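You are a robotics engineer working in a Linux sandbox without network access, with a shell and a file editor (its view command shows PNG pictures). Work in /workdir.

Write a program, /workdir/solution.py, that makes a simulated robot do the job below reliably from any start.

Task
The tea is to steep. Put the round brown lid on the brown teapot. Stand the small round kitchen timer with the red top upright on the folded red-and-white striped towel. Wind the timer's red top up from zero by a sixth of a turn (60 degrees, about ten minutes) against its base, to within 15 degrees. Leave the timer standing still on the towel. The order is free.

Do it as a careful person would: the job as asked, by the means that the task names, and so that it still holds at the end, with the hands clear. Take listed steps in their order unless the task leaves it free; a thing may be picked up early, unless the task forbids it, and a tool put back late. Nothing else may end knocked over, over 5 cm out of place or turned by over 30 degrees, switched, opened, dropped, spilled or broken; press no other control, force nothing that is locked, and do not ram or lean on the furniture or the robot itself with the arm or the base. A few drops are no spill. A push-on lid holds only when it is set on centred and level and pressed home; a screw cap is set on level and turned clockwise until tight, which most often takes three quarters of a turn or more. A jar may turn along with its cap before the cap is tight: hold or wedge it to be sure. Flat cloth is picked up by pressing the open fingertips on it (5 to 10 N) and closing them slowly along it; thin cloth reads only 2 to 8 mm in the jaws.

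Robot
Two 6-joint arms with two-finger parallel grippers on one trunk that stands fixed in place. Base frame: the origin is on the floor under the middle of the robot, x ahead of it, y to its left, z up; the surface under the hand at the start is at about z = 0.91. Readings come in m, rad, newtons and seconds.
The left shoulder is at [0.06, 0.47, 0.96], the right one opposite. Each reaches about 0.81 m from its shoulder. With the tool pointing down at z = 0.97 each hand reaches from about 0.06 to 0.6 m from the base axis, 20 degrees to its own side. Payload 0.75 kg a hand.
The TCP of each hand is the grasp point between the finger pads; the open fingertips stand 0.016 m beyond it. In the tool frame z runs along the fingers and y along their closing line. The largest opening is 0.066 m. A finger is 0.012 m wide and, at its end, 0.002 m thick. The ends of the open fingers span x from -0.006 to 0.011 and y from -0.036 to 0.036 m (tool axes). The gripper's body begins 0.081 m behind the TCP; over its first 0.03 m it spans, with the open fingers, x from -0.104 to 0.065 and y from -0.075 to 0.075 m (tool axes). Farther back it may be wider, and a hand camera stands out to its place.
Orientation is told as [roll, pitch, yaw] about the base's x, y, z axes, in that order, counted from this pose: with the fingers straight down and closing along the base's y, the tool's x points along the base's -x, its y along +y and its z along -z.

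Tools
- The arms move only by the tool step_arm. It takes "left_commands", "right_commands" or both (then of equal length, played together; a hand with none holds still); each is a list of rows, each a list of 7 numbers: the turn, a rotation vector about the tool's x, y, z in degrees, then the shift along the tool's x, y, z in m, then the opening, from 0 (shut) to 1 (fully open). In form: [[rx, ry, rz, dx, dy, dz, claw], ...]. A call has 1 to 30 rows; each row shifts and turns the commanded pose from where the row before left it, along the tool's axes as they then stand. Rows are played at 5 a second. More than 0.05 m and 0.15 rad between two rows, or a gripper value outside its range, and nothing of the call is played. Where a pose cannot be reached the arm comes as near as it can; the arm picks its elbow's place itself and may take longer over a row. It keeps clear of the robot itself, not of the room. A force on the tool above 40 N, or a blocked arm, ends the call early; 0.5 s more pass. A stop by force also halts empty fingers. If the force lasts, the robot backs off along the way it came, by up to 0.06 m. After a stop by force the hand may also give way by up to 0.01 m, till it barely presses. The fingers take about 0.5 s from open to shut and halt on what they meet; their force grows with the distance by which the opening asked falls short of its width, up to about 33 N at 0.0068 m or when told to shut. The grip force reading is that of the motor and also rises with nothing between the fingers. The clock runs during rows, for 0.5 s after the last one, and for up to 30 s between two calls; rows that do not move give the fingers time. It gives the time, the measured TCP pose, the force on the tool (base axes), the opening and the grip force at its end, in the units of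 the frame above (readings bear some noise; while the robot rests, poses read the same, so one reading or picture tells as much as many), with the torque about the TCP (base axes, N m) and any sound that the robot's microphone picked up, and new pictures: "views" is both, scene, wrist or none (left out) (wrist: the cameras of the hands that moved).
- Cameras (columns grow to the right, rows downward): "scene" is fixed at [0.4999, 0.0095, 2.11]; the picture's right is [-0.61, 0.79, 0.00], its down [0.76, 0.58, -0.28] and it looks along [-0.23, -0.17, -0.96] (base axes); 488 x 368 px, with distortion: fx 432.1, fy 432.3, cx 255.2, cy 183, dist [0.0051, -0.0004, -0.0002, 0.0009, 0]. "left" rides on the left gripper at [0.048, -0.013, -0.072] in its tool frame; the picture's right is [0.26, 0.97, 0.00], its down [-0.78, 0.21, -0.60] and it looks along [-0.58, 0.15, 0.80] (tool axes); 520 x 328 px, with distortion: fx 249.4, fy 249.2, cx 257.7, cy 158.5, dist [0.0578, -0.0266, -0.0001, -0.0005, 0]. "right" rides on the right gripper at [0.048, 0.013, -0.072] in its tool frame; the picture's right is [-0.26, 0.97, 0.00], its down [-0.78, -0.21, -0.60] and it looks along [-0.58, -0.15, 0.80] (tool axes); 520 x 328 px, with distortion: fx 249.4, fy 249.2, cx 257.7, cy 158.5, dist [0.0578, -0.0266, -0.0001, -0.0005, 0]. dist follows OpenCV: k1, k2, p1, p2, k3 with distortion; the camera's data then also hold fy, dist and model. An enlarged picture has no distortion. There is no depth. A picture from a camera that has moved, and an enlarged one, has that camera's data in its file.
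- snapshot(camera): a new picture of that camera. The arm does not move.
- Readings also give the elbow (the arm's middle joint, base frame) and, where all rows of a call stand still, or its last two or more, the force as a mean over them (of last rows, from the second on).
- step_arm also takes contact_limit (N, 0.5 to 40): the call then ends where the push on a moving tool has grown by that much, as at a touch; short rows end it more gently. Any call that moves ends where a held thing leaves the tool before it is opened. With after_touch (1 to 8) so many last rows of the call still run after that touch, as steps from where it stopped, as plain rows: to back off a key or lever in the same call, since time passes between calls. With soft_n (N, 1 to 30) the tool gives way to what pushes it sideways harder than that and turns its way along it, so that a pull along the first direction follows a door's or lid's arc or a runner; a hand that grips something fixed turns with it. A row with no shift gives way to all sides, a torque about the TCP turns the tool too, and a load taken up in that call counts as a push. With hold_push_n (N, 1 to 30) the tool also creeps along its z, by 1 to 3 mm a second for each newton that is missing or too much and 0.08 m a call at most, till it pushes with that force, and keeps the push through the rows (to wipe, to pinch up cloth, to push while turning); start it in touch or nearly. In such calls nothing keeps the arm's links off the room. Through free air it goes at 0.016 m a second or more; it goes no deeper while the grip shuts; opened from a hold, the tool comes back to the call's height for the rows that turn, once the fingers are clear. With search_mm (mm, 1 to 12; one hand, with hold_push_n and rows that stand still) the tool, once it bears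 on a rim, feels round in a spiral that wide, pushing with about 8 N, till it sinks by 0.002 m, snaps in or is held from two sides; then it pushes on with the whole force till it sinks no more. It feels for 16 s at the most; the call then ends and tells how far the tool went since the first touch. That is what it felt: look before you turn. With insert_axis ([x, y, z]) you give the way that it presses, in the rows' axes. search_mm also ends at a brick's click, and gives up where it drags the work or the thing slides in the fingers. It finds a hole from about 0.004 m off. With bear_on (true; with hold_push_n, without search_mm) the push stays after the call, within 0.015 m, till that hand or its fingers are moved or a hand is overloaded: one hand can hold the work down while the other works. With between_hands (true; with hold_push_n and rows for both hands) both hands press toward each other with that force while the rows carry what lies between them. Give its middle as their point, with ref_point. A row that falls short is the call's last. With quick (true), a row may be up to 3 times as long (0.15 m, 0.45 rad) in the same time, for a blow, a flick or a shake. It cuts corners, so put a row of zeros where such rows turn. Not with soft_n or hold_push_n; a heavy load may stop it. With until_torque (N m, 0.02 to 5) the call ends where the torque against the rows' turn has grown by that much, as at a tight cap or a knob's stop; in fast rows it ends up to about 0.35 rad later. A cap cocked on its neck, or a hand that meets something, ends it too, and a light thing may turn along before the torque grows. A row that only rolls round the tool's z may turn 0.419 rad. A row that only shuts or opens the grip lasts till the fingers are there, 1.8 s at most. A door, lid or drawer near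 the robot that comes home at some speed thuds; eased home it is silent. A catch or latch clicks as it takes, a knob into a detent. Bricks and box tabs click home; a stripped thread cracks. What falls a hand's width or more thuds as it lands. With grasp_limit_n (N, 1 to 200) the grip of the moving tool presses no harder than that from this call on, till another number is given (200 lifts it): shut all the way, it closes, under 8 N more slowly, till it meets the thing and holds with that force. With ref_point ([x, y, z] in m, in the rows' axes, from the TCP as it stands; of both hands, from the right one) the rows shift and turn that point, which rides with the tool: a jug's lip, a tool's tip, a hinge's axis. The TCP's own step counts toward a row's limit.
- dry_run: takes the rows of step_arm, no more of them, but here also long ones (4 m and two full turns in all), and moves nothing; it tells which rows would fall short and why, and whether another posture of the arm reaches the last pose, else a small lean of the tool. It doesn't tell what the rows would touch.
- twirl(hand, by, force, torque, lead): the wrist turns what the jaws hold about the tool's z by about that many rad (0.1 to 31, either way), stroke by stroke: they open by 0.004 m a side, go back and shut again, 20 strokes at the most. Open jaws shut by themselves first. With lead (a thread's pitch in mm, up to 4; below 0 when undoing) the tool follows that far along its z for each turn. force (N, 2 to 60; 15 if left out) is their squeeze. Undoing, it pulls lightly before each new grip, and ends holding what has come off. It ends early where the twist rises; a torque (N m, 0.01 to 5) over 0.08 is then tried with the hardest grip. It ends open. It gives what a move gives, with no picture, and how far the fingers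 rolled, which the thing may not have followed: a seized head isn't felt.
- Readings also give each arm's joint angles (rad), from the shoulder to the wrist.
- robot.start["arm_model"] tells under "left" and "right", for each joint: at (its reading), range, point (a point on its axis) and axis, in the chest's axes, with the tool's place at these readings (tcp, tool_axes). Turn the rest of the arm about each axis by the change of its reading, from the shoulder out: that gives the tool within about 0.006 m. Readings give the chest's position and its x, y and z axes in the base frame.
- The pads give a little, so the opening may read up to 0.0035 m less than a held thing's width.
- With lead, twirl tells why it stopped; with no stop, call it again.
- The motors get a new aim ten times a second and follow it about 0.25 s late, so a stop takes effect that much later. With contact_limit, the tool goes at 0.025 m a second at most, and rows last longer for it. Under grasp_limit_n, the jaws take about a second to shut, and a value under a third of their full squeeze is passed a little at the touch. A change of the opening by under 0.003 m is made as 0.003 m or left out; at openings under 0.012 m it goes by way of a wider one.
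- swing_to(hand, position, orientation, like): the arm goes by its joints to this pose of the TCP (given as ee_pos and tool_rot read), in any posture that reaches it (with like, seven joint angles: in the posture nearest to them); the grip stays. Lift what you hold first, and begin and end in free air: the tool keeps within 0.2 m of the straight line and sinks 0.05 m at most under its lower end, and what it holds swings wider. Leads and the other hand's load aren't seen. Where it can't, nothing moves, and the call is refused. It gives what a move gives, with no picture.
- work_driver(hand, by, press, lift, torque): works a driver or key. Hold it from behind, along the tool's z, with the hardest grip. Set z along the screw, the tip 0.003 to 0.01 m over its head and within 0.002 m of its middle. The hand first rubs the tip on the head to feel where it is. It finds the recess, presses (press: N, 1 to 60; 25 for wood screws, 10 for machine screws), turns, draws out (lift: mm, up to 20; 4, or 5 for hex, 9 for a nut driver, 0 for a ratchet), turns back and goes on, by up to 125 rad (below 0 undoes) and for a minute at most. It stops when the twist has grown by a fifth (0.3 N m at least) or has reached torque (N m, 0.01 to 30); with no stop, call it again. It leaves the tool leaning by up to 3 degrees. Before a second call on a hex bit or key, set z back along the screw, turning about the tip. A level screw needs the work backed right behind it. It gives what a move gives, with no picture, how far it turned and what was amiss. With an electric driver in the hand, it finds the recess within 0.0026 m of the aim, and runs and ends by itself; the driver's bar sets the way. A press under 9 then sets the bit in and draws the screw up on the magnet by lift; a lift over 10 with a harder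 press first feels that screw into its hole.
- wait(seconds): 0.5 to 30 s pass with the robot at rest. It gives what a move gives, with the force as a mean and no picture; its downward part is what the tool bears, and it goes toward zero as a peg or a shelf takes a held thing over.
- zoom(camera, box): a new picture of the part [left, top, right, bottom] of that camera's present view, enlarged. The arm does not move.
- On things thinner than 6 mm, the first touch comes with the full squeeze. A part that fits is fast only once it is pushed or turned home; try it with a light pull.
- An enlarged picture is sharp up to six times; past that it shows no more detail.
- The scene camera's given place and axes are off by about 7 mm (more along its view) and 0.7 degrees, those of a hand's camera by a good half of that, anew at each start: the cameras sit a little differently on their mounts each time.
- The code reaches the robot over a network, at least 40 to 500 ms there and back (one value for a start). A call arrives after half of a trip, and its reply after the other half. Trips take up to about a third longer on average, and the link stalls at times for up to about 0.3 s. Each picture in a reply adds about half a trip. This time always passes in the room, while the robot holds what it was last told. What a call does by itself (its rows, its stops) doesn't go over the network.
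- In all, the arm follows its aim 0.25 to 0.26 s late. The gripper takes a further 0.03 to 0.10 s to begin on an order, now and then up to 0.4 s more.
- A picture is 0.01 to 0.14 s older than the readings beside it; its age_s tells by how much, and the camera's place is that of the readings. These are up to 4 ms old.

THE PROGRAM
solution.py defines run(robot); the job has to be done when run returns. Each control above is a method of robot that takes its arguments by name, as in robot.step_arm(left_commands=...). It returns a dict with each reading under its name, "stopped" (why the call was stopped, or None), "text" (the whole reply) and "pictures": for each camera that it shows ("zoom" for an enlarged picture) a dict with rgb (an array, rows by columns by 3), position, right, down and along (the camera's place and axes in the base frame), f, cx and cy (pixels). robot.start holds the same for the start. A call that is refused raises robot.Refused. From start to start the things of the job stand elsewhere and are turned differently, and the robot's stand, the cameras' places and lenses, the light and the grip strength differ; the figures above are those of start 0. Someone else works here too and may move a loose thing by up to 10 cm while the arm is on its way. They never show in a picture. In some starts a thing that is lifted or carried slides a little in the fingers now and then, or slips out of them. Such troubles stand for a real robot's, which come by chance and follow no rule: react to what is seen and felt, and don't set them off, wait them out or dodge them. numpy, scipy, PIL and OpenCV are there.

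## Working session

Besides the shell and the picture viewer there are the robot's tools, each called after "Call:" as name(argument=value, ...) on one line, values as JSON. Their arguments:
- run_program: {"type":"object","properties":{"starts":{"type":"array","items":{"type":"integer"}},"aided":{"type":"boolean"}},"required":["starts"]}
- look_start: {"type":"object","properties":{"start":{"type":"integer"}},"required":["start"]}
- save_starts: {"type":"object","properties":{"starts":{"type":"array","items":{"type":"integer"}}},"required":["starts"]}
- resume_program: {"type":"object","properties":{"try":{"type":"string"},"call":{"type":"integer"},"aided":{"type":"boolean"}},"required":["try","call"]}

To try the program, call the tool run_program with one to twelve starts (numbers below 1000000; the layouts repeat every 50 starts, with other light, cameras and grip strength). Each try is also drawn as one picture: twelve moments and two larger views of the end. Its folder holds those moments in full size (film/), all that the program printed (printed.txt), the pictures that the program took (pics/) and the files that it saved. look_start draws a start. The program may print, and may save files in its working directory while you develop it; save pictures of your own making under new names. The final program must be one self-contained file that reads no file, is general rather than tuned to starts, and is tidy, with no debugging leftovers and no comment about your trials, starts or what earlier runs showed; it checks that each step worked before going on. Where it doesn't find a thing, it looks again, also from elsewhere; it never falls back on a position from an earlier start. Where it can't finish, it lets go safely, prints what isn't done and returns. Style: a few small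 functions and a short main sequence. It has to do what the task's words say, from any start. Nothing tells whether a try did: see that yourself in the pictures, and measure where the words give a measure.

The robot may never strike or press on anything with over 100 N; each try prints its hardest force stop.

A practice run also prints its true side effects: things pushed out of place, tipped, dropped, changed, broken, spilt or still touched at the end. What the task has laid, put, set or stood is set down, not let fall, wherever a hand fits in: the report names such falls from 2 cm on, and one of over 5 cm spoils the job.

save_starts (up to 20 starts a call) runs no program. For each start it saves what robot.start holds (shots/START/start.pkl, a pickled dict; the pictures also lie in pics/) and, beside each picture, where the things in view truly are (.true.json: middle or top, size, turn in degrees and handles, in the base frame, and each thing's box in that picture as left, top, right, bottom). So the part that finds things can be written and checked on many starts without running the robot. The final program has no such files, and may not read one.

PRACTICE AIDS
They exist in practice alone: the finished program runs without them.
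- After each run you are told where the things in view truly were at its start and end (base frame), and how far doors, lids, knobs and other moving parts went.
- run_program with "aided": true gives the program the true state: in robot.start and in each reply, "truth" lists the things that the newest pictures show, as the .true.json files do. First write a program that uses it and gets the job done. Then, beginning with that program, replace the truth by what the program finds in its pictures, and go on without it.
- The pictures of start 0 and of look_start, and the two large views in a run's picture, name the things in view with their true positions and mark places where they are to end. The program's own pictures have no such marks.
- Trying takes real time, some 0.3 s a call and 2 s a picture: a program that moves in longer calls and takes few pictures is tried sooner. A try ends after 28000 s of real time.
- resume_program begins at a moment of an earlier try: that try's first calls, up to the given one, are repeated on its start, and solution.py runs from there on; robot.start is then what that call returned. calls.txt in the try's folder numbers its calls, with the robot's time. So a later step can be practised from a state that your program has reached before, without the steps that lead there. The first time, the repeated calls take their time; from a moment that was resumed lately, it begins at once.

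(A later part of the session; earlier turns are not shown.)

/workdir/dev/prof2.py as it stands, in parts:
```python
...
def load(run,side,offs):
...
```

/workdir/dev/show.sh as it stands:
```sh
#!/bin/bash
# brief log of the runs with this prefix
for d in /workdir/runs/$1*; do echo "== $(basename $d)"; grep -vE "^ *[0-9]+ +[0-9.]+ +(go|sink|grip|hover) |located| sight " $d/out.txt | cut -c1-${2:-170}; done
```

```bash
cd /workdir && dev/show.sh 026_start121 200; dev/show.sh 026_start123 200
```

```text
== 026_start121
 20  27.4 has_moved False 0.0 teapot:[0.62, -0.244, 0.969] yaw90.0 tilt0 
 21  29.9 STOPPED step_arm stopped in row 5 (right hand): the held thing left the tool; the commanded pose is now the measured one
 21  29.9 FAILED stopped in row 5 (right hand): the held thing left the tool; the commanded pose is now the measured one
 43  59.3 has_moved False 0.0 teapot:[0.62, -0.244, 0.969] yaw90.0 tilt0 
 44  62.4 STOPPED step_arm stopped in row 8 (right hand): the held thing left the tool; the commanded pose is now the measured one
 44  62.4 FAILED stopped in row 8 (right hand): the held thing left the tool; the commanded pose is now the measured one
 67  92.5 has_moved False 0.0 teapot:[0.62, -0.244, 0.969] yaw90.0 tilt0 
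 68  95.2 STOPPED step_arm stopped in row 6 (right hand): the held thing left the tool; the commanded pose is now the measured one
 68  95.2 FAILED stopped in row 6 (right hand): the held thing left the tool; the commanded pose is now the measured one
 90 124.8 has_moved False 0.0 teapot:[0.62, -0.244, 0.969] yaw90.0 tilt0 
 93 131.8 held lid share 0.4375 0.4875 change [-0.   0.1 -0. ] [-2.1  0.4 -0.1] foot [16.7 -0.1 37.4]
 94 131.8 has_moved False 0.0 teapot:[0.62, -0.244, 0.969] yaw90.0 tilt0 lid-mouth [-0.4 -0.9 45. ] tilt 4
 99 135.9 ALIGN believed [ 0.1 -0.3 12.1] lid-mouth [-1.3 -0.5 11. ] tilt 1 lean 0.5232
100 137.2 SAT lid 0.8 at [ 0.6094 -0.2368  1.0187]
101 137.2 has_moved False 0.0 teapot:[0.62, -0.244, 0.969] yaw90.0 tilt0 lid-mouth [0. 0. 0.] tilt 0
106 144.6 covered True 1.0 1.0439 lid-mouth [0. 0. 0.] tilt 0
127 171.7 scale [np.float64(146.7), np.float64(67.0)] share 0.85 kitchen timer:[0.365, 0.245, 0.927] yaw-123.0 tilt0 dial:68.2
130 174.6 on_towel False kitchen timer:[0.365, 0.245, 0.927] yaw-123.0 tilt0 dial:67.9 folded tea towel:[0.402, -0.068, 0.918] yaw155.0 tilt0
132 180.0 towel [ 0.3956 -0.059   0.927 ] folded tea towel:[0.402, -0.068, 0.918] yaw155.0 tilt0
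146 196.4 has_moved False 0.0 folded tea towel:[0.402, -0.068, 0.918] yaw155.0 tilt0 
148 201.0 STOPPED step_arm stopped in row 8 (left hand): the held thing left the tool; the commanded pose is now the measured one
148 201.0 FAILED stopped in row 8 (left hand): the held thing left the tool; the commanded pose is now the measured one
153 207.7 on_towel False kitchen timer:[0.38, 0.129, 0.927] yaw-127.0 tilt0 dial:64.9 folded tea towel:[0.402, -0.068, 0.918] yaw155.0 tilt0
161 217.5 scale [np.float64(142.7), np.float64(62.7)] share 0.9125 kitchen timer:[0.38, 0.129, 0.927] yaw-127.0 tilt0 dial:63.9
166 225.9 towel [ 0.3966 -0.0594  0.927 ] folded tea towel:[0.402, -0.068, 0.918] yaw155.0 tilt0
181 242.5 has_moved False 0.0 folded tea towel:[0.402, -0.068, 0.918] yaw155.0 tilt0 
183 246.6 STOPPED step_arm stopped in row 7 (left hand): the held thing left the tool; the commanded pose is now the measured one
183 246.6 FAILED stopped in row 7 (left hand): the held thing left the tool; the commanded pose is now the measured one
188 253.4 on_towel False kitchen timer:[0.395, 0.074, 0.927] yaw-139.0 tilt0 dial:59.7 folded tea towel:[0.402, -0.08, 0.918] yaw159.0 tilt0
196 263.8 scale [np.float64(131.6), np.float64(57.5)] share 0.85 kitchen timer:[0.395, 0.074, 0.927] yaw-139.0 tilt0 dial:58.7
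201 271.3 towel [ 0.3863 -0.0877  0.927 ] folded tea towel:[0.402, -0.08, 0.918] yaw159.0 tilt0
216 288.4 has_moved False 1.71 folded tea towel:[0.402, -0.08, 0.918] yaw159.0 tilt0 
219 292.9 held timer share 0.85 0.8625 change [-0.7  0.2  0. ] [-1.1  1.5  0. ] foot [24.1  0.4 49.9]
220 292.9 has_moved False 0.0 folded tea towel:[0.402, -0.08, 0.918] yaw159.0 tilt0 
223 296.3 SAT timer 0.1 at [ 0.3863 -0.0877  0.927 ]
224 296.3 has_moved False 0.0 folded tea towel:[0.402, -0.08, 0.918] yaw159.0 tilt0 
229 304.1 on_towel True kitchen timer:[0.399, -0.089, 0.944] yaw-152.0 tilt0 dial:52.7 folded tea towel:[0.402, -0.08, 0.918] yaw159.0 tilt0
229 304.1 END kitchen timer:[0.399, -0.089, 0.944] yaw-152.0 tilt0 dial:52.7 folded tea towel:[0.402, -0.08, 0.918] yaw159.0 tilt0 lid-mouth [0. 0. 0.] tilt 0
== 026_start123
  7  11.2 FAILED the lid is not where it was
 27  38.7 has_moved False 0.0 teapot:[0.62, -0.194, 0.969] yaw90.0 tilt0 
 28  42.2 STOPPED step_arm stopped in row 10 (right hand): the held thing left the tool; the commanded pose is now the measured one
 28  42.2 TEXT heard: thud
 28  42.2 FAILED stopped in row 10 (right hand): the held thing left the tool; the commanded pose is now the measured one
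 50  72.3 has_moved False 0.0 teapot:[0.62, -0.194, 0.969] yaw90.0 tilt0 
 51  75.7 STOPPED step_arm stopped in row 9 (right hand): the held thing left the tool; the commanded pose is now the measured one
 51  75.7 FAILED stopped in row 9 (right hand): the held thing left the tool; the commanded pose is now the measured one
 73 105.8 has_moved False 0.0 teapot:[0.62, -0.194, 0.969] yaw90.0 tilt0 
 74 108.4 STOPPED step_arm stopped in row 6 (right hand): the held thing left the tool; the commanded pose is now the measured one
 74 108.4 FAILED stopped in row 6 (right hand): the held thing left the tool; the commanded pose is now the measured one
 99 140.4 has_moved False 0.0 teapot:[0.62, -0.194, 0.969] yaw90.0 tilt0 
102 147.3 held lid share 0.0875 0.4125 change [-1.4  2.7 -2.3] [1.2 0.6 2.9] foot [25.5 -0.4 37.4]
103 147.3 has_moved False 0.0 teapot:[0.62, -0.194, 0.969] yaw90.0 tilt0 lid-mouth [-2.2 -2.2 37. ] tilt 4
107 150.5 ALIGN believed [ 0.2 -1.4 13.5] lid-mouth [-0.9 -1.8 13. ] tilt 3 lean 0.693
108 151.9 SAT lid -0.4 at [ 0.6178 -0.1944  1.0193]
109 151.9 has_moved False 0.0 teapot:[0.62, -0.194, 0.969] yaw90.0 tilt0 lid-mouth [ 0.  -2.2  0. ] tilt 1
114 158.4 covered True 1.0 1.0631 lid-mouth [ 0.  -2.2  0. ] tilt 0
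133 183.1 scale [None, None] share 0.9 kitchen timer:[0.309, 0.298, 0.927] yaw13.0 tilt0 dial:67.0
136 188.3 scale [np.float64(-77.8), np.float64(65.8)] share 0.8375 kitchen timer:[0.309, 0.298, 0.927] yaw13.0 tilt0 dial:66.5
139 191.1 scale [np.float64(-77.7), np.float64(65.8)] share 0.8625 kitchen timer:[0.309, 0.298, 0.927] yaw13.0 tilt0 dial:66.2
142 195.1 on_towel False kitchen timer:[0.309, 0.298, 0.927] yaw13.0 tilt0 dial:65.8 folded tea towel:[0.417, -0.06, 0.918] yaw-27.0 tilt0
144 200.4 towel [ 0.4095 -0.0568  0.927 ] folded tea towel:[0.417, -0.06, 0.918] yaw-27.0 tilt0
157 216.9 has_moved False 0.0 folded tea towel:[0.417, -0.06, 0.918] yaw-27.0 tilt0 
158 219.3 STOPPED step_arm stopped in row 3 (left hand): the held thing left the tool; the commanded pose is now the measured one
158 219.3 FAILED stopped in row 3 (left hand): the held thing left the tool; the commanded pose is now the measured one
163 225.7 on_towel False kitchen timer:[0.306, 0.292, 0.927] yaw14.0 tilt0 dial:62.8 folded tea towel:[0.417, -0.06, 0.918] yaw-27.0 tilt0
171 234.5 scale [None, None] share 0.85 kitchen timer:[0.306, 0.292, 0.927] yaw14.0 tilt0 dial:61.9
174 239.6 scale [np.float64(-76.2), np.float64(60.8)] share 0.8375 kitchen timer:[0.306, 0.292, 0.927] yaw14.0 tilt0 dial:61.4
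177 242.6 scale [np.float64(-76.6), np.float64(60.8)] share 0.875 kitchen timer:[0.306, 0.292, 0.927] yaw14.0 tilt0 dial:61.1
182 251.8 towel [ 0.4116 -0.0579  0.927 ] folded tea towel:[0.417, -0.06, 0.918] yaw-27.0 tilt0
195 267.9 has_moved False 0.0 folded tea towel:[0.417, -0.06, 0.918] yaw-27.0 tilt0 
196 270.4 STOPPED step_arm stopped in row 3 (left hand): the held thing left the tool; the commanded pose is now the measured one
196 270.4 FAILED stopped in row 3 (left hand): the held thing left the tool; the commanded pose is now the measured one
201 276.8 on_towel False kitchen timer:[0.301, 0.289, 0.927] yaw13.0 tilt0 dial:57.6 folded tea towel:[0.417, -0.06, 0.918] yaw-27.0 tilt0
209 286.1 scale [None, None] share 0.8625 kitchen timer:[0.301, 0.289, 0.927] yaw13.0 tilt0 dial:56.6
212 291.3 scale [np.float64(-76.8), np.float64(55.2)] share 0.8375 kitchen timer:[0.301, 0.289, 0.927] yaw13.0 tilt0 dial:56.1
215 294.2 scale [np.float64(-77.1), np.float64(55.2)] share 0.8625 kitchen timer:[0.301, 0.289, 0.927] yaw13.0 tilt0 dial:55.8
229 313.6 scale [None, None] share 0.8625 kitchen timer:[0.301, 0.288, 0.927] yaw13.0 tilt0 dial:66.1
232 318.5 scale [np.float64(-76.9), np.float64(64.7)] share 0.85 kitchen timer:[0.301, 0.288, 0.927] yaw13.0 tilt0 dial:65.6
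235 321.6 scale [np.float64(-76.8), np.float64(65.0)] share 0.9 kitchen timer:[0.301, 0.288, 0.927] yaw13.0 tilt0 dial:65.3
240 330.7 towel [ 0.4123 -0.0581  0.927 ] folded tea towel:[0.417, -0.06, 0.918] yaw-27.0 tilt0
253 346.8 has_moved False 0.09 folded tea towel:[0.417, -0.06, 0.918] yaw-27.0 tilt0 
256 353.0 held timer share 0.675 0.675 change [ 0.3 -0.3 -0. ] [ 1.7 -0.5  2.1] foot [27.1  0.3 50.5]
257 353.0 has_moved False 0.18 folded tea towel:[0.417, -0.06, 0.918] yaw-27.0 tilt0 
261 357.4 SAT timer 3.6 at [ 0.4123 -0.0581  0.927 ]
262 357.4 has_moved False 0.18 folded tea towel:[0.417, -0.06, 0.918] yaw-27.0 tilt0 
267 364.9 on_towel True kitchen timer:[0.41, -0.056, 0.944] yaw-3.0 tilt0 dial:62.3 folded tea towel:[0.417, -0.06, 0.918] yaw-27.0 tilt0
267 364.9 END kitchen timer:[0.41, -0.056, 0.944] yaw-3.0 tilt0 dial:62.3 folded tea towel:[0.417, -0.06, 0.918] yaw-27.0 tilt0 lid-mouth [ 0.  -2.2  0. ] tilt 0
```

```bash
cd /workdir && cat > /tmp/slips.py <<'E'
import pickle,glob,numpy as np
for d in sorted(glob.glob('runs/02[256]_*')):
    try: log,_=pickle.load(open(d+'/log.pkl','rb'))
    except Exception as e: print(d,e); continue
    out=[];prev={'left':1,'right':1}
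    for i,(n,k,o) in enumerate(log):
        if n!='step_arm': continue
        s='left' if 'left_commands' in k else 'right'
        c=k[s+'_commands'][-1][-1]
        if c==0 and prev[s]!=0: out.append(f"{s[0]}:{o[s+'_finger_gap']*1000:.1f}mm/{o[s+'_finger_force']:.0f}N")
        if o.get('stopped') and 'left the tool' in o['stopped']: out.append(f"SLIP(z={o[s+'_ee_pos'][2]:.3f})")
        prev[s]=c
    print(d[5:],' '.join(out))
E
python3 /tmp/slips.py
```

```text
022_start11 r:18.5mm/33N l:60.5mm/33N l:60.8mm/33N
022_start20 r:18.4mm/33N l:60.5mm/33N l:60.8mm/34N
022_start22 r:18.5mm/33N l:60.8mm/33N l:60.8mm/33N
022_start31 r:18.8mm/27N l:60.8mm/27N l:60.5mm/27N
022_start32 r:18.4mm/31N l:60.8mm/31N l:60.5mm/30N
022_start33 r:18.5mm/30N SLIP(z=1.021) r:18.5mm/30N l:61.0mm/30N l:60.5mm/30N
022_start34 r:18.5mm/33N l:60.7mm/33N l:60.5mm/33N
022_start35 r:18.5mm/33N l:60.7mm/33N l:60.4mm/33N
022_start37 r:18.7mm/20N l:60.7mm/20N l:60.9mm/20N SLIP(z=1.013) l:60.7mm/20N
022_start38 r:18.4mm/33N l:60.4mm/33N l:60.9mm/33N
022_start39 r:18.7mm/32N l:60.5mm/33N l:61.0mm/33N
022_start7 r:18.6mm/27N SLIP(z=1.052) r:18.6mm/27N l:60.9mm/28N r:60.6mm/27N
025_start100 r:18.5mm/27N l:0.0mm/19N l:60.9mm/27N r:61.2mm/26N
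025_start101 r:18.7mm/27N l:60.8mm/27N l:60.8mm/27N
025_start102 r:18.3mm/31N l:60.8mm/31N l:60.5mm/31N
025_start103 r:18.4mm/33N l:60.8mm/33N l:60.4mm/33N
025_start104 r:18.3mm/33N l:60.8mm/33N l:60.8mm/34N
025_start105 r:18.6mm/24N l:60.9mm/24N l:60.9mm/24N
025_start106 r:18.5mm/24N l:60.8mm/24N l:61.0mm/24N
025_start107 r:18.4mm/27N l:61.0mm/26N r:60.4mm/26N
025_start108 r:19.0mm/25N l:61.1mm/25N l:60.6mm/25N SLIP(z=1.011) l:61.1mm/25N
025_start109 r:18.9mm/24N l:60.5mm/24N l:60.8mm/24N
025_start110 r:18.5mm/31N l:60.8mm/32N l:60.8mm/32N
025_start111 r:18.7mm/25N l:60.5mm/25N l:60.8mm/25N
026_start112 r:18.6mm/33N l:60.3mm/33N l:60.9mm/33N
026_start113 r:18.4mm/30N l:60.7mm/29N l:60.7mm/29N
026_start114 r:18.3mm/27N SLIP(z=1.083) r:18.3mm/27N l:60.5mm/27N l:60.8mm/27N
026_start115 r:18.4mm/33N l:60.5mm/33N l:60.7mm/33N
026_start116 r:18.6mm/33N l:60.9mm/33N l:60.3mm/33N
026_start117 r:18.3mm/26N l:60.8mm/26N l:60.8mm/26N
026_start118 r:18.7mm/25N l:60.6mm/25N l:60.8mm/25N
026_start119 r:18.2mm/33N l:60.5mm/33N l:60.5mm/33N
026_start120 r:18.5mm/26N l:60.5mm/26N l:61.0mm/27N
026_start121 r:18.4mm/30N SLIP(z=1.019) r:18.4mm/30N SLIP(z=1.067) r:18.4mm/30N SLIP(z=1.037) r:18.5mm/30N l:60.7mm/29N l:60.5mm/30N SLIP(z=1.009) l:61.0mm/30N SLIP(z=1.010) r:60.8mm/30N
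026_start122 r:18.4mm/33N SLIP(z=1.020) r:18.4mm/33N l:60.8mm/33N l:61.0mm/33N
026_start123 r:18.5mm/33N SLIP(z=1.097) r:18.4mm/33N SLIP(z=1.087) r:18.4mm/33N SLIP(z=1.038) r:18.4mm/33N l:60.6mm/33N l:60.9mm/33N SLIP(z=1.008) l:60.4mm/33N SLIP(z=1.008) l:60.5mm/33N l:60.7mm/33N
```

Call:
run_program(starts=[124,125,126,127,128,129,130,131,132,133,134,135], aided=true)

```text
start 124: the program ran to its end; ended at 131 s after 98 calls; force stops 0; side effects: none; picture: runs/027_start124/film.png
truly, at the start (base frame, m): teapot lid middle [0.369, -0.071, 0.93], turned 83.0 degrees; teapot middle [0.6, -0.064, 0.969], turned 173.0 degrees; kitchen timer middle [0.405, 0.32, 0.927], turned -157.0 degrees; folded tea towel middle [0.328, 0.122, 0.918], turned 29.0 degrees; dial middle [0.405, 0.32, 0.958], turned to 0.0 degrees (shut 0.0, open 355.0); measuring jug middle [0.575, 0.335, 0.982], turned -130.0 degrees; mug middle [0.4, 0.631, 0.965], turned -90.0 degrees
truly, at the end (base frame, m): teapot lid middle [0.594, -0.064, 1.039], turned 49.0 degrees; teapot middle [0.6, -0.064, 0.969], turned 173.0 degrees; kitchen timer middle [0.327, 0.126, 0.944], turned 166.0 degrees; folded tea towel middle [0.328, 0.122, 0.918], turned 29.0 degrees; dial middle [0.327, 0.126, 0.974], turned to 58.9 degrees (shut 0.0, open 355.0); mug middle [0.4, 0.631, 0.965], turned -90.0 degrees; measuring jug middle [0.575, 0.335, 0.982], turned -130.0 degrees
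truly, parts that move: dial turns from 0 (shut) to 355 (open) degrees: 0 at the start, 0 to 65.4 on the way, 58.9 at the end; wide unit top drawer slides from 0 (shut) to 420 (open) mm: 0 at the start, 0 to 0 on the way, 0 at the end; spray bottle trigger turns from 0 (shut) to 20 (open) degrees: -0 at the start, -0 to -0 on the way, -0 at the end; kettle switch turns from 0 (shut) to 14 (open) degrees: 0 at the start, 0 to 0 on the way, 0 at the end; kettle lid turns from 0 (shut) to 82 (open) degrees: -0 at the start, -0 to -0 on the way, -0 at the end

start 125: the program ran to its end; ended at 144 s after 89 calls; force stops 0; side effects: none; picture: runs/027_start125/film.png
truly, at the start (base frame, m): teapot lid middle [0.364, -0.202, 0.93], turned 104.0 degrees; teapot middle [0.62, -0.094, 0.969], turned 90.0 degrees; kitchen timer middle [0.354, 0.308, 0.927], turned -60.0 degrees; folded tea towel middle [0.413, 0.041, 0.918], turned 84.0 degrees; dial middle [0.354, 0.308, 0.958], turned to 0.0 degrees (shut 0.0, open 355.0); measuring jug middle [0.575, 0.385, 0.982], turned -130.0 degrees; mug middle [0.551, -0.501, 0.772], turned 29.0 degrees
truly, at the end (base frame, m): teapot lid middle [0.619, -0.093, 1.039], turned 81.0 degrees; teapot middle [0.62, -0.094, 0.969], turned 90.0 degrees; kitchen timer middle [0.408, 0.04, 0.944], turned -82.0 degrees; folded tea towel middle [0.413, 0.041, 0.918], turned 84.0 degrees; dial middle [0.408, 0.04, 0.974], turned to 61.3 degrees (shut 0.0, open 355.0); measuring jug middle [0.575, 0.385, 0.982], turned -130.0 degrees
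truly, parts that move: dial turns from 0 (shut) to 355 (open) degrees: 0 at the start, 0 to 67.1 on the way, 61.3 at the end; kettle switch turns from 0 (shut) to 14 (open) degrees: 0 at the start, 0 to 0 on the way, 0 at the end

start 126: the program ran to its end; ended at 123 s after 92 calls; force stops 0; side effects: none; picture: runs/027_start126/film.png
truly, at the start (base frame, m): teapot lid middle [0.423, -0.228, 0.93], turned -160.0 degrees; teapot middle [0.62, -0.144, 0.969], turned 90.0 degrees; kitchen timer middle [0.291, 0.304, 0.927], turned -26.0 degrees; folded tea towel middle [0.353, 0.062, 0.918], turned 29.0 degrees; dial middle [0.291, 0.304, 0.958], turned to 0.0 degrees (shut 0.0, open 355.0); measuring jug middle [0.575, 0.335, 0.982], turned -130.0 degrees; cereal bowl middle [0.69, 0.16, 0.944], turned -90.0 degrees
truly, at the end (base frame, m): teapot lid middle [0.621, -0.14, 1.039], turned -169.0 degrees; teapot middle [0.62, -0.144, 0.969], turned 90.0 degrees; kitchen timer middle [0.352, 0.061, 0.944], turned -49.0 degrees; folded tea towel middle [0.353, 0.062, 0.918], turned 29.0 degrees; dial middle [0.352, 0.061, 0.974], turned to 60.9 degrees (shut 0.0, open 355.0); measuring jug middle [0.575, 0.335, 0.982], turned -130.0 degrees
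truly, parts that move: dial turns from 0 (shut) to 355 (open) degrees: 0 at the start, 0 to 66.9 on the way, 60.9 at the end; kettle switch turns from 0 (shut) to 14 (open) degrees: 0 at the start, 0 to 0 on the way, 0 at the end; wide unit top drawer slides from 0 (shut) to 420 (open) mm: 0 at the start, 0 to 0 on the way, 0 at the end

start 127: the program ran to its end; ended at 117 s after 92 calls; force stops 0; side effects: none; picture: runs/027_start127/film.png
truly, at the start (base frame, m): teapot lid middle [0.421, -0.125, 0.93], turned 153.0 degrees; teapot middle [0.627, -0.133, 0.969], turned 90.0 degrees; kitchen timer middle [0.329, 0.256, 0.927], turned -9.0 degrees; folded tea towel middle [0.403, 0.054, 0.918], turned 114.0 degrees; dial middle [0.329, 0.256, 0.958], turned to 0.0 degrees (shut 0.0, open 355.0); measuring jug middle [0.575, 0.335, 0.982], turned -130.0 degrees; cereal bowl middle [0.69, 0.16, 0.944], turned -90.0 degrees
truly, at the end (base frame, m): teapot lid middle [0.627, -0.13, 1.039], turned 130.0 degrees; teapot middle [0.627, -0.133, 0.969], turned 90.0 degrees; kitchen timer middle [0.4, 0.056, 0.944], turned -21.0 degrees; folded tea towel middle [0.403, 0.054, 0.918], turned 114.0 degrees; dial middle [0.4, 0.056, 0.974], turned to 63.2 degrees (shut 0.0, open 355.0); mug middle [0.4, 0.631, 0.965], turned -90.0 degrees; measuring jug middle [0.575, 0.335, 0.982], turned -130.0 degrees
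truly, parts that move: dial turns from 0 (shut) to 355 (open) degrees: 0 at the start, 0 to 67.4 on the way, 63.2 at the end; spray bottle trigger turns from 0 (shut) to 20 (open) degrees: -0 at the start, -0 to -0 on the way, -0 at the end; kettle switch turns from 0 (shut) to 14 (open) degrees: 0 at the start, 0 to 0 on the way, 0 at the end

start 128: the program ran to its end; ended at 148 s after 97 calls; force stops 0; side effects: none; picture: runs/027_start128/film.png
truly, at the start (base frame, m): teapot lid middle [0.511, -0.29, 0.93], turned -90.0 degrees; teapot middle [0.714, -0.142, 0.969], turned 81.0 degrees; kitchen timer middle [0.421, 0.281, 0.927], turned 177.0 degrees; folded tea towel middle [0.475, 0.047, 0.918], turned -70.0 degrees; dial middle [0.421, 0.281, 0.958], turned to 0.0 degrees (shut 0.0, open 355.0)
truly, at the end (base frame, m): teapot lid middle [0.713, -0.138, 1.039], turned -110.0 degrees; teapot middle [0.714, -0.142, 0.969], turned 81.0 degrees; kitchen timer middle [0.469, 0.049, 0.944], turned 162.0 degrees; folded tea towel middle [0.475, 0.047, 0.918], turned -70.0 degrees; dial middle [0.469, 0.049, 0.974], turned to 63.0 degrees (shut 0.0, open 355.0); mug middle [0.5, 0.631, 0.965], turned -90.0 degrees
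truly, parts that move: dial turns from 0 (shut) to 355 (open) degrees: 0 at the start, 0 to 67.4 on the way, 63 at the end; wide unit top drawer slides from 0 (shut) to 420 (open) mm: 0 at the start, 0 to 0 on the way, 0 at the end; kettle switch turns from 0 (shut) to 14 (open) degrees: 0 at the start, 0 to 0 on the way, 0 at the end

start 129: the program ran to its end; ended at 124 s after 91 calls; force stops 0; side effects: none; picture: runs/027_start129/film.png
truly, at the start (base frame, m): teapot lid middle [0.42, -0.178, 0.93], turned 48.0 degrees; teapot middle [0.62, -0.144, 0.969], turned 90.0 degrees; kitchen timer middle [0.285, 0.209, 0.927], turned -63.0 degrees; folded tea towel middle [0.397, 0.001, 0.918], turned 177.0 degrees; dial middle [0.285, 0.209, 0.958], turned to 0.0 degrees (shut 0.0, open 355.0); measuring jug middle [0.575, 0.335, 0.982], turned -130.0 degrees; cereal bowl middle [0.69, 0.16, 0.944], turned -90.0 degrees
truly, at the end (base frame, m): teapot lid middle [0.621, -0.14, 1.039], turned 36.0 degrees; teapot middle [0.62, -0.144, 0.969], turned 90.0 degrees; kitchen timer middle [0.396, 0.004, 0.944], turned -71.0 degrees; folded tea towel middle [0.397, 0.001, 0.918], turned 177.0 degrees; dial middle [0.396, 0.004, 0.974], turned to 59.2 degrees (shut 0.0, open 355.0); mug middle [0.4, 0.631, 0.965], turned -90.0 degrees; measuring jug middle [0.575, 0.335, 0.982], turned -130.0 degrees
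truly, parts that move: dial turns from 0 (shut) to 355 (open) degrees: 0 at the start, 0 to 64.9 on the way, 59.2 at the end; wide unit top drawer slides from 0 (shut) to 420 (open) mm: 0 at the start, 0 to 0 on the way, 0 at the end

start 130: the program ran to its end; ended at 248 s after 142 calls; force stops 0; side effects: none; picture: runs/027_start130/film.png
truly, at the start (base frame, m): teapot lid middle [0.442, -0.191, 0.93], turned 59.0 degrees; teapot middle [0.614, -0.191, 0.969], turned -82.0 degrees; kitchen timer middle [0.432, 0.343, 0.927], turned 10.0 degrees; folded tea towel middle [0.403, -0.001, 0.918], turned -85.0 degrees; dial middle [0.432, 0.343, 0.958], turned to 0.0 degrees (shut 0.0, open 355.0)
truly, at the end (base frame, m): teapot lid middle [0.613, -0.195, 1.039], turned 43.0 degrees; teapot middle [0.614, -0.191, 0.969], turned -82.0 degrees; kitchen timer middle [0.398, 0.0, 0.944], turned -22.0 degrees; folded tea towel middle [0.403, -0.001, 0.918], turned -85.0 degrees; dial middle [0.398, 0.0, 0.974], turned to 60.6 degrees (shut 0.0, open 355.0); mug middle [0.45, 0.631, 0.965], turned -90.0 degrees; measuring jug middle [0.625, 0.335, 0.982], turned -130.0 degrees
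truly, parts that move: dial turns from 0 (shut) to 355 (open) degrees: 0 at the start, 0 to 67.1 on the way, 60.6 at the end; wide unit top drawer slides from 0 (shut) to 420 (open) mm: 0 at the start, 0 to 0 on the way, 0 at the end; kettle switch turns from 0 (shut) to 14 (open) degrees: 0 at the start, 0 to 0 on the way, 0 at the end

start 131: the program ran to its end; ended at 117 s after 93 calls; force stops 0; side effects: none; picture: runs/027_start131/film.png
truly, at the start (base frame, m): teapot lid middle [0.326, -0.105, 0.93], turned 149.0 degrees; teapot middle [0.534, -0.125, 0.969], turned -9.0 degrees; kitchen timer middle [0.373, 0.416, 0.927], turned -134.0 degrees; folded tea towel middle [0.497, 0.15, 0.918], turned 87.0 degrees; dial middle [0.373, 0.416, 0.958], turned to 0.0 degrees (shut 0.0, open 355.0); measuring jug middle [0.575, 0.385, 0.982], turned -130.0 degrees; mug middle [0.551, -0.501, 0.772], turned 29.0 degrees
truly, at the end (base frame, m): teapot lid middle [0.539, -0.126, 1.039], turned 130.0 degrees; teapot middle [0.535, -0.125, 0.969], turned -6.0 degrees; kitchen timer middle [0.495, 0.153, 0.944], turned -164.0 degrees; folded tea towel middle [0.497, 0.15, 0.918], turned 87.0 degrees; dial middle [0.495, 0.153, 0.974], turned to 61.2 degrees (shut 0.0, open 355.0); mug middle [0.4, 0.681, 0.965], turned -90.0 degrees; measuring jug middle [0.575, 0.385, 0.982], turned -130.0 degrees
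truly, parts that move: dial turns from 0 (shut) to 355 (open) degrees: 0 at the start, 0 to 65.5 on the way, 61.2 at the end; kettle switch turns from 0 (shut) to 14 (open) degrees: 0 at the start, 0 to 0 on the way, 0 at the end; spray bottle trigger turns from 0 (shut) to 20 (open) degrees: -0 at the start, -0 to -0 on the way, -0 at the end; kettle lid turns from 0 (shut) to 82 (open) degrees: -0 at the start, -0 to -0 on the way, -0 at the end

start 132: the program ran to its end; ended at 132 s after 94 calls; force stops 0; side effects: none; picture: runs/027_start132/film.png
truly, at the start (base frame, m): teapot lid middle [0.509, -0.201, 0.93], turned 120.0 degrees; teapot middle [0.67, -0.144, 0.969], turned 90.0 degrees; kitchen timer middle [0.345, 0.171, 0.927], turned -156.0 degrees; folded tea towel middle [0.51, 0.06, 0.918], turned -90.0 degrees; dial middle [0.345, 0.171, 0.958], turned to 0.0 degrees (shut 0.0, open 355.0)
truly, at the end (base frame, m): teapot lid middle [0.67, -0.14, 1.039], turned 96.0 degrees; teapot middle [0.67, -0.144, 0.969], turned 90.0 degrees; kitchen timer middle [0.509, 0.062, 0.944], turned -149.0 degrees; folded tea towel middle [0.51, 0.06, 0.918], turned -90.0 degrees; dial middle [0.509, 0.062, 0.974], turned to 66.9 degrees (shut 0.0, open 355.0); mug middle [0.45, 0.631, 0.965], turned -90.0 degrees; measuring jug middle [0.625, 0.335, 0.982], turned -130.0 degrees
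truly, parts that move: dial turns from 0 (shut) to 355 (open) degrees: 0 at the start, 0 to 69.1 on the way, 66.9 at the end; wide unit top drawer slides from 0 (shut) to 420 (open) mm: 0 at the start, 0 to 0 on the way, 0 at the end; spray bottle trigger turns from 0 (shut) to 20 (open) degrees: -0 at the start, -0 to -0 on the way, -0 at the end; kettle switch turns from 0 (shut) to 14 (open) degrees: 0 at the start, 0 to 0 on the way, 0 at the end

start 133: the program ran to its end; ended at 122 s after 96 calls; force stops 0; side effects: none; picture: runs/027_start133/film.png
truly, at the start (base frame, m): teapot lid middle [0.478, -0.123, 0.93], turned 150.0 degrees; teapot middle [0.648, -0.137, 0.969], turned -95.0 degrees; kitchen timer middle [0.443, 0.267, 0.927], turned -64.0 degrees; folded tea towel middle [0.401, 0.073, 0.918], turned 80.0 degrees; dial middle [0.443, 0.267, 0.958], turned to 0.0 degrees (shut 0.0, open 355.0); measuring jug middle [0.625, 0.335, 0.982], turned -130.0 degrees
truly, at the end (base frame, m): teapot lid middle [0.648, -0.143, 1.039], turned 131.0 degrees; teapot middle [0.648, -0.137, 0.969], turned -95.0 degrees; kitchen timer middle [0.397, 0.075, 0.944], turned -85.0 degrees; folded tea towel middle [0.401, 0.073, 0.918], turned 80.0 degrees; dial middle [0.397, 0.075, 0.974], turned to 64.3 degrees (shut 0.0, open 355.0); mug middle [0.45, 0.631, 0.965], turned -90.0 degrees; measuring jug middle [0.625, 0.335, 0.982], turned -130.0 degrees
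truly, parts that move: dial turns from 0 (shut) to 355 (open) degrees: 0 at the start, 0 to 68 on the way, 64.3 at the end; kettle switch turns from 0 (shut) to 14 (open) degrees: 0 at the start, 0 to 0 on the way, 0 at the end

start 134: the program ran to its end; ended at 118 s after 92 calls; force stops 0; side effects: none; picture: runs/027_start134/film.png
truly, at the start (base frame, m): teapot lid middle [0.358, -0.213, 0.93], turned 153.0 degrees; teapot middle [0.569, -0.121, 0.969], turned -180.0 degrees; kitchen timer middle [0.281, 0.2, 0.927], turned 4.0 degrees; folded tea towel middle [0.47, 0.087, 0.918], turned -107.0 degrees; dial middle [0.281, 0.2, 0.958], turned to 0.0 degrees (shut 0.0, open 355.0); measuring jug middle [0.575, 0.335, 0.982], turned -130.0 degrees
truly, at the end (base frame, m): teapot lid middle [0.565, -0.121, 1.039], turned 145.0 degrees; teapot middle [0.567, -0.119, 0.969], turned -179.0 degrees; kitchen timer middle [0.471, 0.091, 0.944], turned 11.0 degrees; folded tea towel middle [0.47, 0.087, 0.918], turned -107.0 degrees; dial middle [0.471, 0.091, 0.974], turned to 61.7 degrees (shut 0.0, open 355.0); mug middle [0.4, 0.631, 0.965], turned -90.0 degrees; measuring jug middle [0.575, 0.335, 0.982], turned -130.0 degrees
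truly, parts that move: dial turns from 0 (shut) to 355 (open) degrees: 0 at the start, 0 to 65.6 on the way, 61.7 at the end; spray bottle trigger turns from 0 (shut) to 20 (open) degrees: -0 at the start, -0 to -0 on the way, -0 at the end; wide unit top drawer slides from 0 (shut) to 420 (open) mm: 0 at the start, 0 to 0 on the way, 0 at the end; kettle switch turns from 0 (shut) to 14 (open) degrees: 0 at the start, 0 to 0 on the way, 0 at the end

start 135: the program ran to its end; ended at 158 s after 110 calls; force stops 0; side effects: none; picture: runs/027_start135/film.png
truly, at the start (base frame, m): teapot lid middle [0.439, -0.279, 0.93], turned -147.0 degrees; teapot middle [0.65, -0.17, 0.969], turned -95.0 degrees; kitchen timer middle [0.462, 0.266, 0.927], turned -151.0 degrees; folded tea towel middle [0.423, 0.017, 0.918], turned 144.0 degrees; dial middle [0.462, 0.266, 0.958], turned to 0.0 degrees (shut 0.0, open 355.0)
truly, at the end (base frame, m): teapot lid middle [0.709, -0.206, 1.039], turned -171.0 degrees; teapot middle [0.711, -0.202, 0.969], turned -97.0 degrees; kitchen timer middle [0.415, 0.025, 0.944], turned 180.0 degrees; folded tea towel middle [0.423, 0.017, 0.918], turned 144.0 degrees; dial middle [0.415, 0.025, 0.974], turned to 58.3 degrees (shut 0.0, open 355.0); measuring jug middle [0.625, 0.335, 0.982], turned -130.0 degrees
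truly, parts that move: dial turns from 0 (shut) to 355 (open) degrees: 0 at the start, 0 to 64 on the way, 58.3 at the end; wide unit top drawer slides from 0 (shut) to 420 (open) mm: 0 at the start, 0 to 0 on the way, 0 at the end; spray bottle trigger turns from 0 (shut) to 20 (open) degrees: -0 at the start, -0 to -0 on the way, -0 at the end; kettle switch turns from 0 (shut) to 14 (open) degrees: 0 at the start, 0 to 0 on the way, 0 at the end; kettle lid turns from 0 (shut) to 82 (open) degrees: -0 at the start, -0 to -0 on the way, -0 at the end
```

```bash
cd /workdir && grep -E "FAILED|TEXT" runs/027*/out.txt | cut -c1-170; dev/show.sh 027_start130 170; grep -h END runs/02[567]*/out.txt | sed 's/.*lid-mouth/lid-mouth/' | sort | uniq -c | sort -rn | head -40
```

```text
runs/027_start124/out.txt:  7  10.3 FAILED the lid is not where it was
runs/027_start129/out.txt: 51  70.7 TEXT left hand out of reach, approached as far as the arm can: row 1 (row 1: the arm can't take that pose from this posture; short by 
runs/027_start130/out.txt:  7  14.0 FAILED the lid is not where it was
runs/027_start130/out.txt: 28  51.1 FAILED stopped in row 5 (right hand): the held thing left the tool; the commanded pose is now the measured one
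runs/027_start130/out.txt: 51  92.7 FAILED stopped in row 10 (right hand): the held thing left the tool; the commanded pose is now the measured one
runs/027_start132/out.txt:  7  11.1 FAILED the lid is not where it was
runs/027_start133/out.txt:  7  10.5 FAILED the lid is not where it was
runs/027_start135/out.txt: 21  30.7 FAILED the place for the lid has moved
== 027_start130
  7  14.0 FAILED the lid is not where it was
 27  47.8 has_moved False 0.0 teapot:[0.614, -0.191, 0.969] yaw-82.0 tilt0 
 28  51.1 STOPPED step_arm stopped in row 5 (right hand): the held thing left the tool; the commanded pose is now the measured one
 28  51.1 FAILED stopped in row 5 (right hand): the held thing left the tool; the commanded pose is now the measured one
 50  88.4 has_moved False 0.0 teapot:[0.614, -0.191, 0.969] yaw-82.0 tilt0 
 51  92.7 STOPPED step_arm stopped in row 10 (right hand): the held thing left the tool; the commanded pose is now the measured one
 51  92.7 FAILED stopped in row 10 (right hand): the held thing left the tool; the commanded pose is now the measured one
 73 129.8 has_moved False 0.0 teapot:[0.614, -0.191, 0.969] yaw-82.0 tilt0 
 76 137.5 held lid share 0.45 0.45 change [-0.  0. -0.] [-0.9  0.3 -0.2] foot [21.2 -0.1 35.5]
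 77 137.5 has_moved False 0.63 teapot:[0.614, -0.191, 0.969] yaw-82.0 tilt0 lid-mouth [-4.5 -1.2 40. ] tilt 5
 82 144.0 ALIGN believed [ 0.6  0.8 13.1] lid-mouth [-2.3  1.1 11. ] tilt 2 lean 0.569
 83 146.2 SAT lid 0.3 at [ 0.6031 -0.1959  1.0187]
 84 146.2 has_moved False 0.0 teapot:[0.614, -0.191, 0.969] yaw-82.0 tilt0 lid-mouth [-1.4  0.6  0. ] tilt 0
 89 155.0 covered True 1.0 1.1278 lid-mouth [-1.4  0.6  0. ] tilt 0
108 188.2 scale [None, None] share 0.875 kitchen timer:[0.434, 0.34, 0.927] yaw10.0 tilt0 dial:66.4
111 194.2 scale [np.float64(-79.5), np.float64(66.0)] share 0.7875 kitchen timer:[0.434, 0.34, 0.927] yaw10.0 tilt0 dial:65.8
114 199.0 on_towel False kitchen timer:[0.434, 0.34, 0.927] yaw10.0 tilt0 dial:65.3 folded tea towel:[0.403, -0.001, 0.918] yaw-85.0 tilt0
116 204.7 towel [0.3973 0.0037 0.927 ] folded tea towel:[0.403, -0.001, 0.918] yaw-85.0 tilt0
129 224.7 has_moved False 0.0 folded tea towel:[0.403, -0.001, 0.918] yaw-85.0 tilt0 
132 232.2 held timer share 0.75 0.7625 change [0.1 0.5 0. ] [-0.5  0.6  0.5] foot [21.  -0.1 49.3]
133 232.2 has_moved False 0.45 folded tea towel:[0.403, -0.001, 0.918] yaw-85.0 tilt0 
136 237.6 SAT timer 0.5 at [0.3973 0.0037 0.927 ]
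137 237.6 has_moved False 0.18 folded tea towel:[0.403, -0.001, 0.918] yaw-85.0 tilt0 
142 247.3 on_towel True kitchen timer:[0.398, 0.0, 0.944] yaw-22.0 tilt0 dial:60.7 folded tea towel:[0.403, -0.001, 0.918] yaw-85.0 tilt0
142 247.3 END kitchen timer:[0.398, 0.0, 0.944] yaw-22.0 tilt0 dial:60.7 folded tea towel:[0.403, -0.001, 0.918] yaw-85.0 tilt0 lid-mouth [-1.4  0.6  0. ] tilt 0
      2 lid-mouth [-1.4 -0.4  0. ] tilt 0
      2 lid-mouth [-1.4  0.6  0. ] tilt 0
      2 lid-mouth [ 0.9 -0.5  0. ] tilt 0
      1 lid-mouth [1.3 0.4 0. ] tilt 0
      1 lid-mouth [0.4 0.9 0. ] tilt 0
      1 lid-mouth [0.4 0.5 0. ] tilt 0
      1 lid-mouth [0. 0. 0.] tilt 0
      1 lid-mouth [-2.5 -1.9  0. ] tilt 0
      1 lid-mouth [-2.2  2.4  0. ] tilt 0
      1 lid-mouth [-2.2  0.3  0. ] tilt 0
      1 lid-mouth [-1.9  0.9  0. ] tilt 0
      1 lid-mouth [-1.7 -1.3  0. ] tilt 0
      1 lid-mouth [-1.5  2.8  0. ] tilt 0
      1 lid-mouth [-1.4  0.8  0. ] tilt 0
      1 lid-mouth [-1.3 -0.2  0. ] tilt 0
      1 lid-mouth [-1.1  1.6  0. ] tilt 0
      1 lid-mouth [-1.   0.3  0. ] tilt 0
      1 lid-mouth [-0.9 -0.6  0. ] tilt 0
      1 lid-mouth [-0.9  0.4  0. ] tilt 0
      1 lid-mouth [-0.8 -0.7  0. ] tilt 0
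      1 lid-mouth [-0.7 -1.9  0. ] tilt 0
      1 lid-mouth [-0.5 -0.9  0. ] tilt 0
      1 lid-mouth [-0.4  1.4  0. ] tilt 0
      1 lid-mouth [-0.3 -0.9  0. ] tilt 0
      1 lid-mouth [-0.3 -0.5  0. ] tilt 0
      1 lid-mouth [-0.1 -1.1  0. ] tilt 0
      1 lid-mouth [-0. -0.  0.] tilt 0
      1 lid-mouth [-0.   2.2  0. ] tilt 0
      1 lid-mouth [ 1.  -0.2  0. ] tilt 0
      1 lid-mouth [ 0.6 -2.7  0. ] tilt 0
      1 lid-mouth [ 0.1 -0.1  0. ] tilt 0
      1 lid-mouth [ 0.1 -0.   0. ] tilt 0
      1 lid-mouth [ 0.  -2.2  0. ] tilt 0
```

```bash
cd /workdir && cp dev/main.py dev/old/main_v6.py && cp dev/main.py solution.py && python3 -m py_compile solution.py && (python3 -m pyflakes solution.py 2>&1 | head); grep -nE "truth|open\(|print\(|pickle|import os|start[0-9]" solution.py; awk 'length>120' solution.py | wc -l; rm -rf __pycache__
```

```text
python3.13: No module named pyflakes
637:        print(f"Not done: {what} ({why}).")
0
```

Call:
run_program(starts=[136,137,138,139])

```text
start 136: the program ran to its end; ended at 157 s after 118 calls; force stops 0; side effects: none; picture: runs/028_start136/film.png
truly, at the start (base frame, m): teapot lid middle [0.421, -0.138, 0.93], turned -97.0 degrees; teapot middle [0.594, -0.19, 0.969], turned -82.0 degrees; kitchen timer middle [0.272, 0.228, 0.927], turned 123.0 degrees; folded tea towel middle [0.383, 0.044, 0.918], turned -80.0 degrees; dial middle [0.272, 0.228, 0.958], turned to 0.0 degrees (shut 0.0, open 355.0); measuring jug middle [0.575, 0.335, 0.982], turned -130.0 degrees; cereal bowl middle [0.69, 0.16, 0.944], turned -90.0 degrees
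truly, at the end (base frame, m): teapot lid middle [0.592, -0.192, 1.039], turned -109.0 degrees; teapot middle [0.594, -0.191, 0.969], turned -82.0 degrees; kitchen timer middle [0.382, 0.044, 0.944], turned 122.0 degrees; folded tea towel middle [0.383, 0.044, 0.918], turned -80.0 degrees; dial middle [0.382, 0.044, 0.974], turned to 61.3 degrees (shut 0.0, open 355.0); mug middle [0.4, 0.631, 0.965], turned -90.0 degrees; measuring jug middle [0.575, 0.335, 0.982], turned -130.0 degrees
truly, parts that move: dial turns from 0 (shut) to 355 (open) degrees: 0 at the start, 0 to 68 on the way, 61.3 at the end; wide unit top drawer slides from 0 (shut) to 420 (open) mm: 0 at the start, 0 to 0 on the way, 0 at the end; kettle switch turns from 0 (shut) to 14 (open) degrees: 0 at the start, 0 to 0 on the way, 0 at the end

start 137: the program ran to its end; ended at 144 s after 97 calls; force stops 0; side effects: none; picture: runs/028_start137/film.png
truly, at the start (base frame, m): teapot lid middle [0.466, -0.275, 0.93], turned 59.0 degrees; teapot middle [0.674, -0.15, 0.969], turned -176.0 degrees; kitchen timer middle [0.42, 0.252, 0.927], turned 118.0 degrees; folded tea towel middle [0.518, 0.053, 0.918], turned 108.0 degrees; dial middle [0.42, 0.252, 0.958], turned to 0.0 degrees (shut 0.0, open 355.0)
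truly, at the end (base frame, m): teapot lid middle [0.67, -0.153, 1.039], turned 44.0 degrees; teapot middle [0.673, -0.15, 0.969], turned -176.0 degrees; kitchen timer middle [0.512, 0.059, 0.944], turned 105.0 degrees; folded tea towel middle [0.518, 0.053, 0.918], turned 108.0 degrees; dial middle [0.512, 0.059, 0.974], turned to 57.8 degrees (shut 0.0, open 355.0)
truly, parts that move: dial turns from 0 (shut) to 355 (open) degrees: 0 at the start, 0 to 65.4 on the way, 57.8 at the end; wide unit top drawer slides from 0 (shut) to 420 (open) mm: 0 at the start, 0 to 0 on the way, 0 at the end; kettle switch turns from 0 (shut) to 14 (open) degrees: 0 at the start, 0 to 0 on the way, 0 at the end

start 138: the program ran to its end; ended at 156 s after 119 calls; force stops 0; side effects: none; picture: runs/028_start138/film.png
truly, at the start (base frame, m): teapot lid middle [0.428, -0.214, 0.93], turned -140.0 degrees; teapot middle [0.67, -0.144, 0.969], turned 90.0 degrees; kitchen timer middle [0.324, 0.347, 0.927], turned 73.0 degrees; folded tea towel middle [0.437, 0.019, 0.918], turned -146.0 degrees; dial middle [0.324, 0.347, 0.958], turned to 0.0 degrees (shut 0.0, open 355.0); measuring jug middle [0.625, 0.335, 0.982], turned -130.0 degrees
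truly, at the end (base frame, m): teapot lid middle [0.67, -0.141, 1.039], turned -165.0 degrees; teapot middle [0.67, -0.144, 0.969], turned 90.0 degrees; kitchen timer middle [0.433, 0.021, 0.944], turned 41.0 degrees; folded tea towel middle [0.437, 0.019, 0.918], turned -146.0 degrees; dial middle [0.433, 0.021, 0.974], turned to 61.9 degrees (shut 0.0, open 355.0); measuring jug middle [0.625, 0.335, 0.982], turned -130.0 degrees
truly, parts that move: dial turns from 0 (shut) to 355 (open) degrees: 0 at the start, 0 to 67.6 on the way, 61.9 at the end; wide unit top drawer slides from 0 (shut) to 420 (open) mm: 0 at the start, 0 to 0 on the way, 0 at the end; kettle switch turns from 0 (shut) to 14 (open) degrees: 0 at the start, 0 to 0 on the way, 0 at the end

start 139: the program ran to its end; ended at 133 s after 96 calls; force stops 0; side effects: none; picture: runs/028_start139/film.png
truly, at the start (base frame, m): teapot lid middle [0.372, -0.139, 0.93], turned -23.0 degrees; teapot middle [0.67, -0.144, 0.969], turned 90.0 degrees; kitchen timer middle [0.41, 0.362, 0.927], turned 135.0 degrees; folded tea towel middle [0.39, 0.105, 0.918], turned 67.0 degrees; dial middle [0.41, 0.362, 0.958], turned to 0.0 degrees (shut 0.0, open 355.0); measuring jug middle [0.625, 0.335, 0.982], turned -130.0 degrees
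truly, at the end (base frame, m): teapot lid middle [0.671, -0.141, 1.039], turned -58.0 degrees; teapot middle [0.67, -0.144, 0.969], turned 90.0 degrees; kitchen timer middle [0.387, 0.109, 0.944], turned 100.0 degrees; folded tea towel middle [0.39, 0.105, 0.918], turned 67.0 degrees; dial middle [0.387, 0.109, 0.974], turned to 57.6 degrees (shut 0.0, open 355.0); mug middle [0.45, 0.631, 0.965], turned -90.0 degrees; measuring jug middle [0.625, 0.335, 0.982], turned -130.0 degrees
truly, parts that move: dial turns from 0 (shut) to 355 (open) degrees: 0 at the start, 0 to 63.3 on the way, 57.6 at the end; wide unit top drawer slides from 0 (shut) to 420 (open) mm: 0 at the start, 0 to 0 on the way, 0 at the end; kettle switch turns from 0 (shut) to 14 (open) degrees: 0 at the start, 0 to 0 on the way, 0 at the end; kettle lid turns from 0 (shut) to 82 (open) degrees: -0 at the start, -0 to -0 on the way, -0 at the end; kitchen scale tare button slides from 0 (shut) to 2 (open) mm: -0 at the start, -0 to -0 on the way, -0 at the end
```

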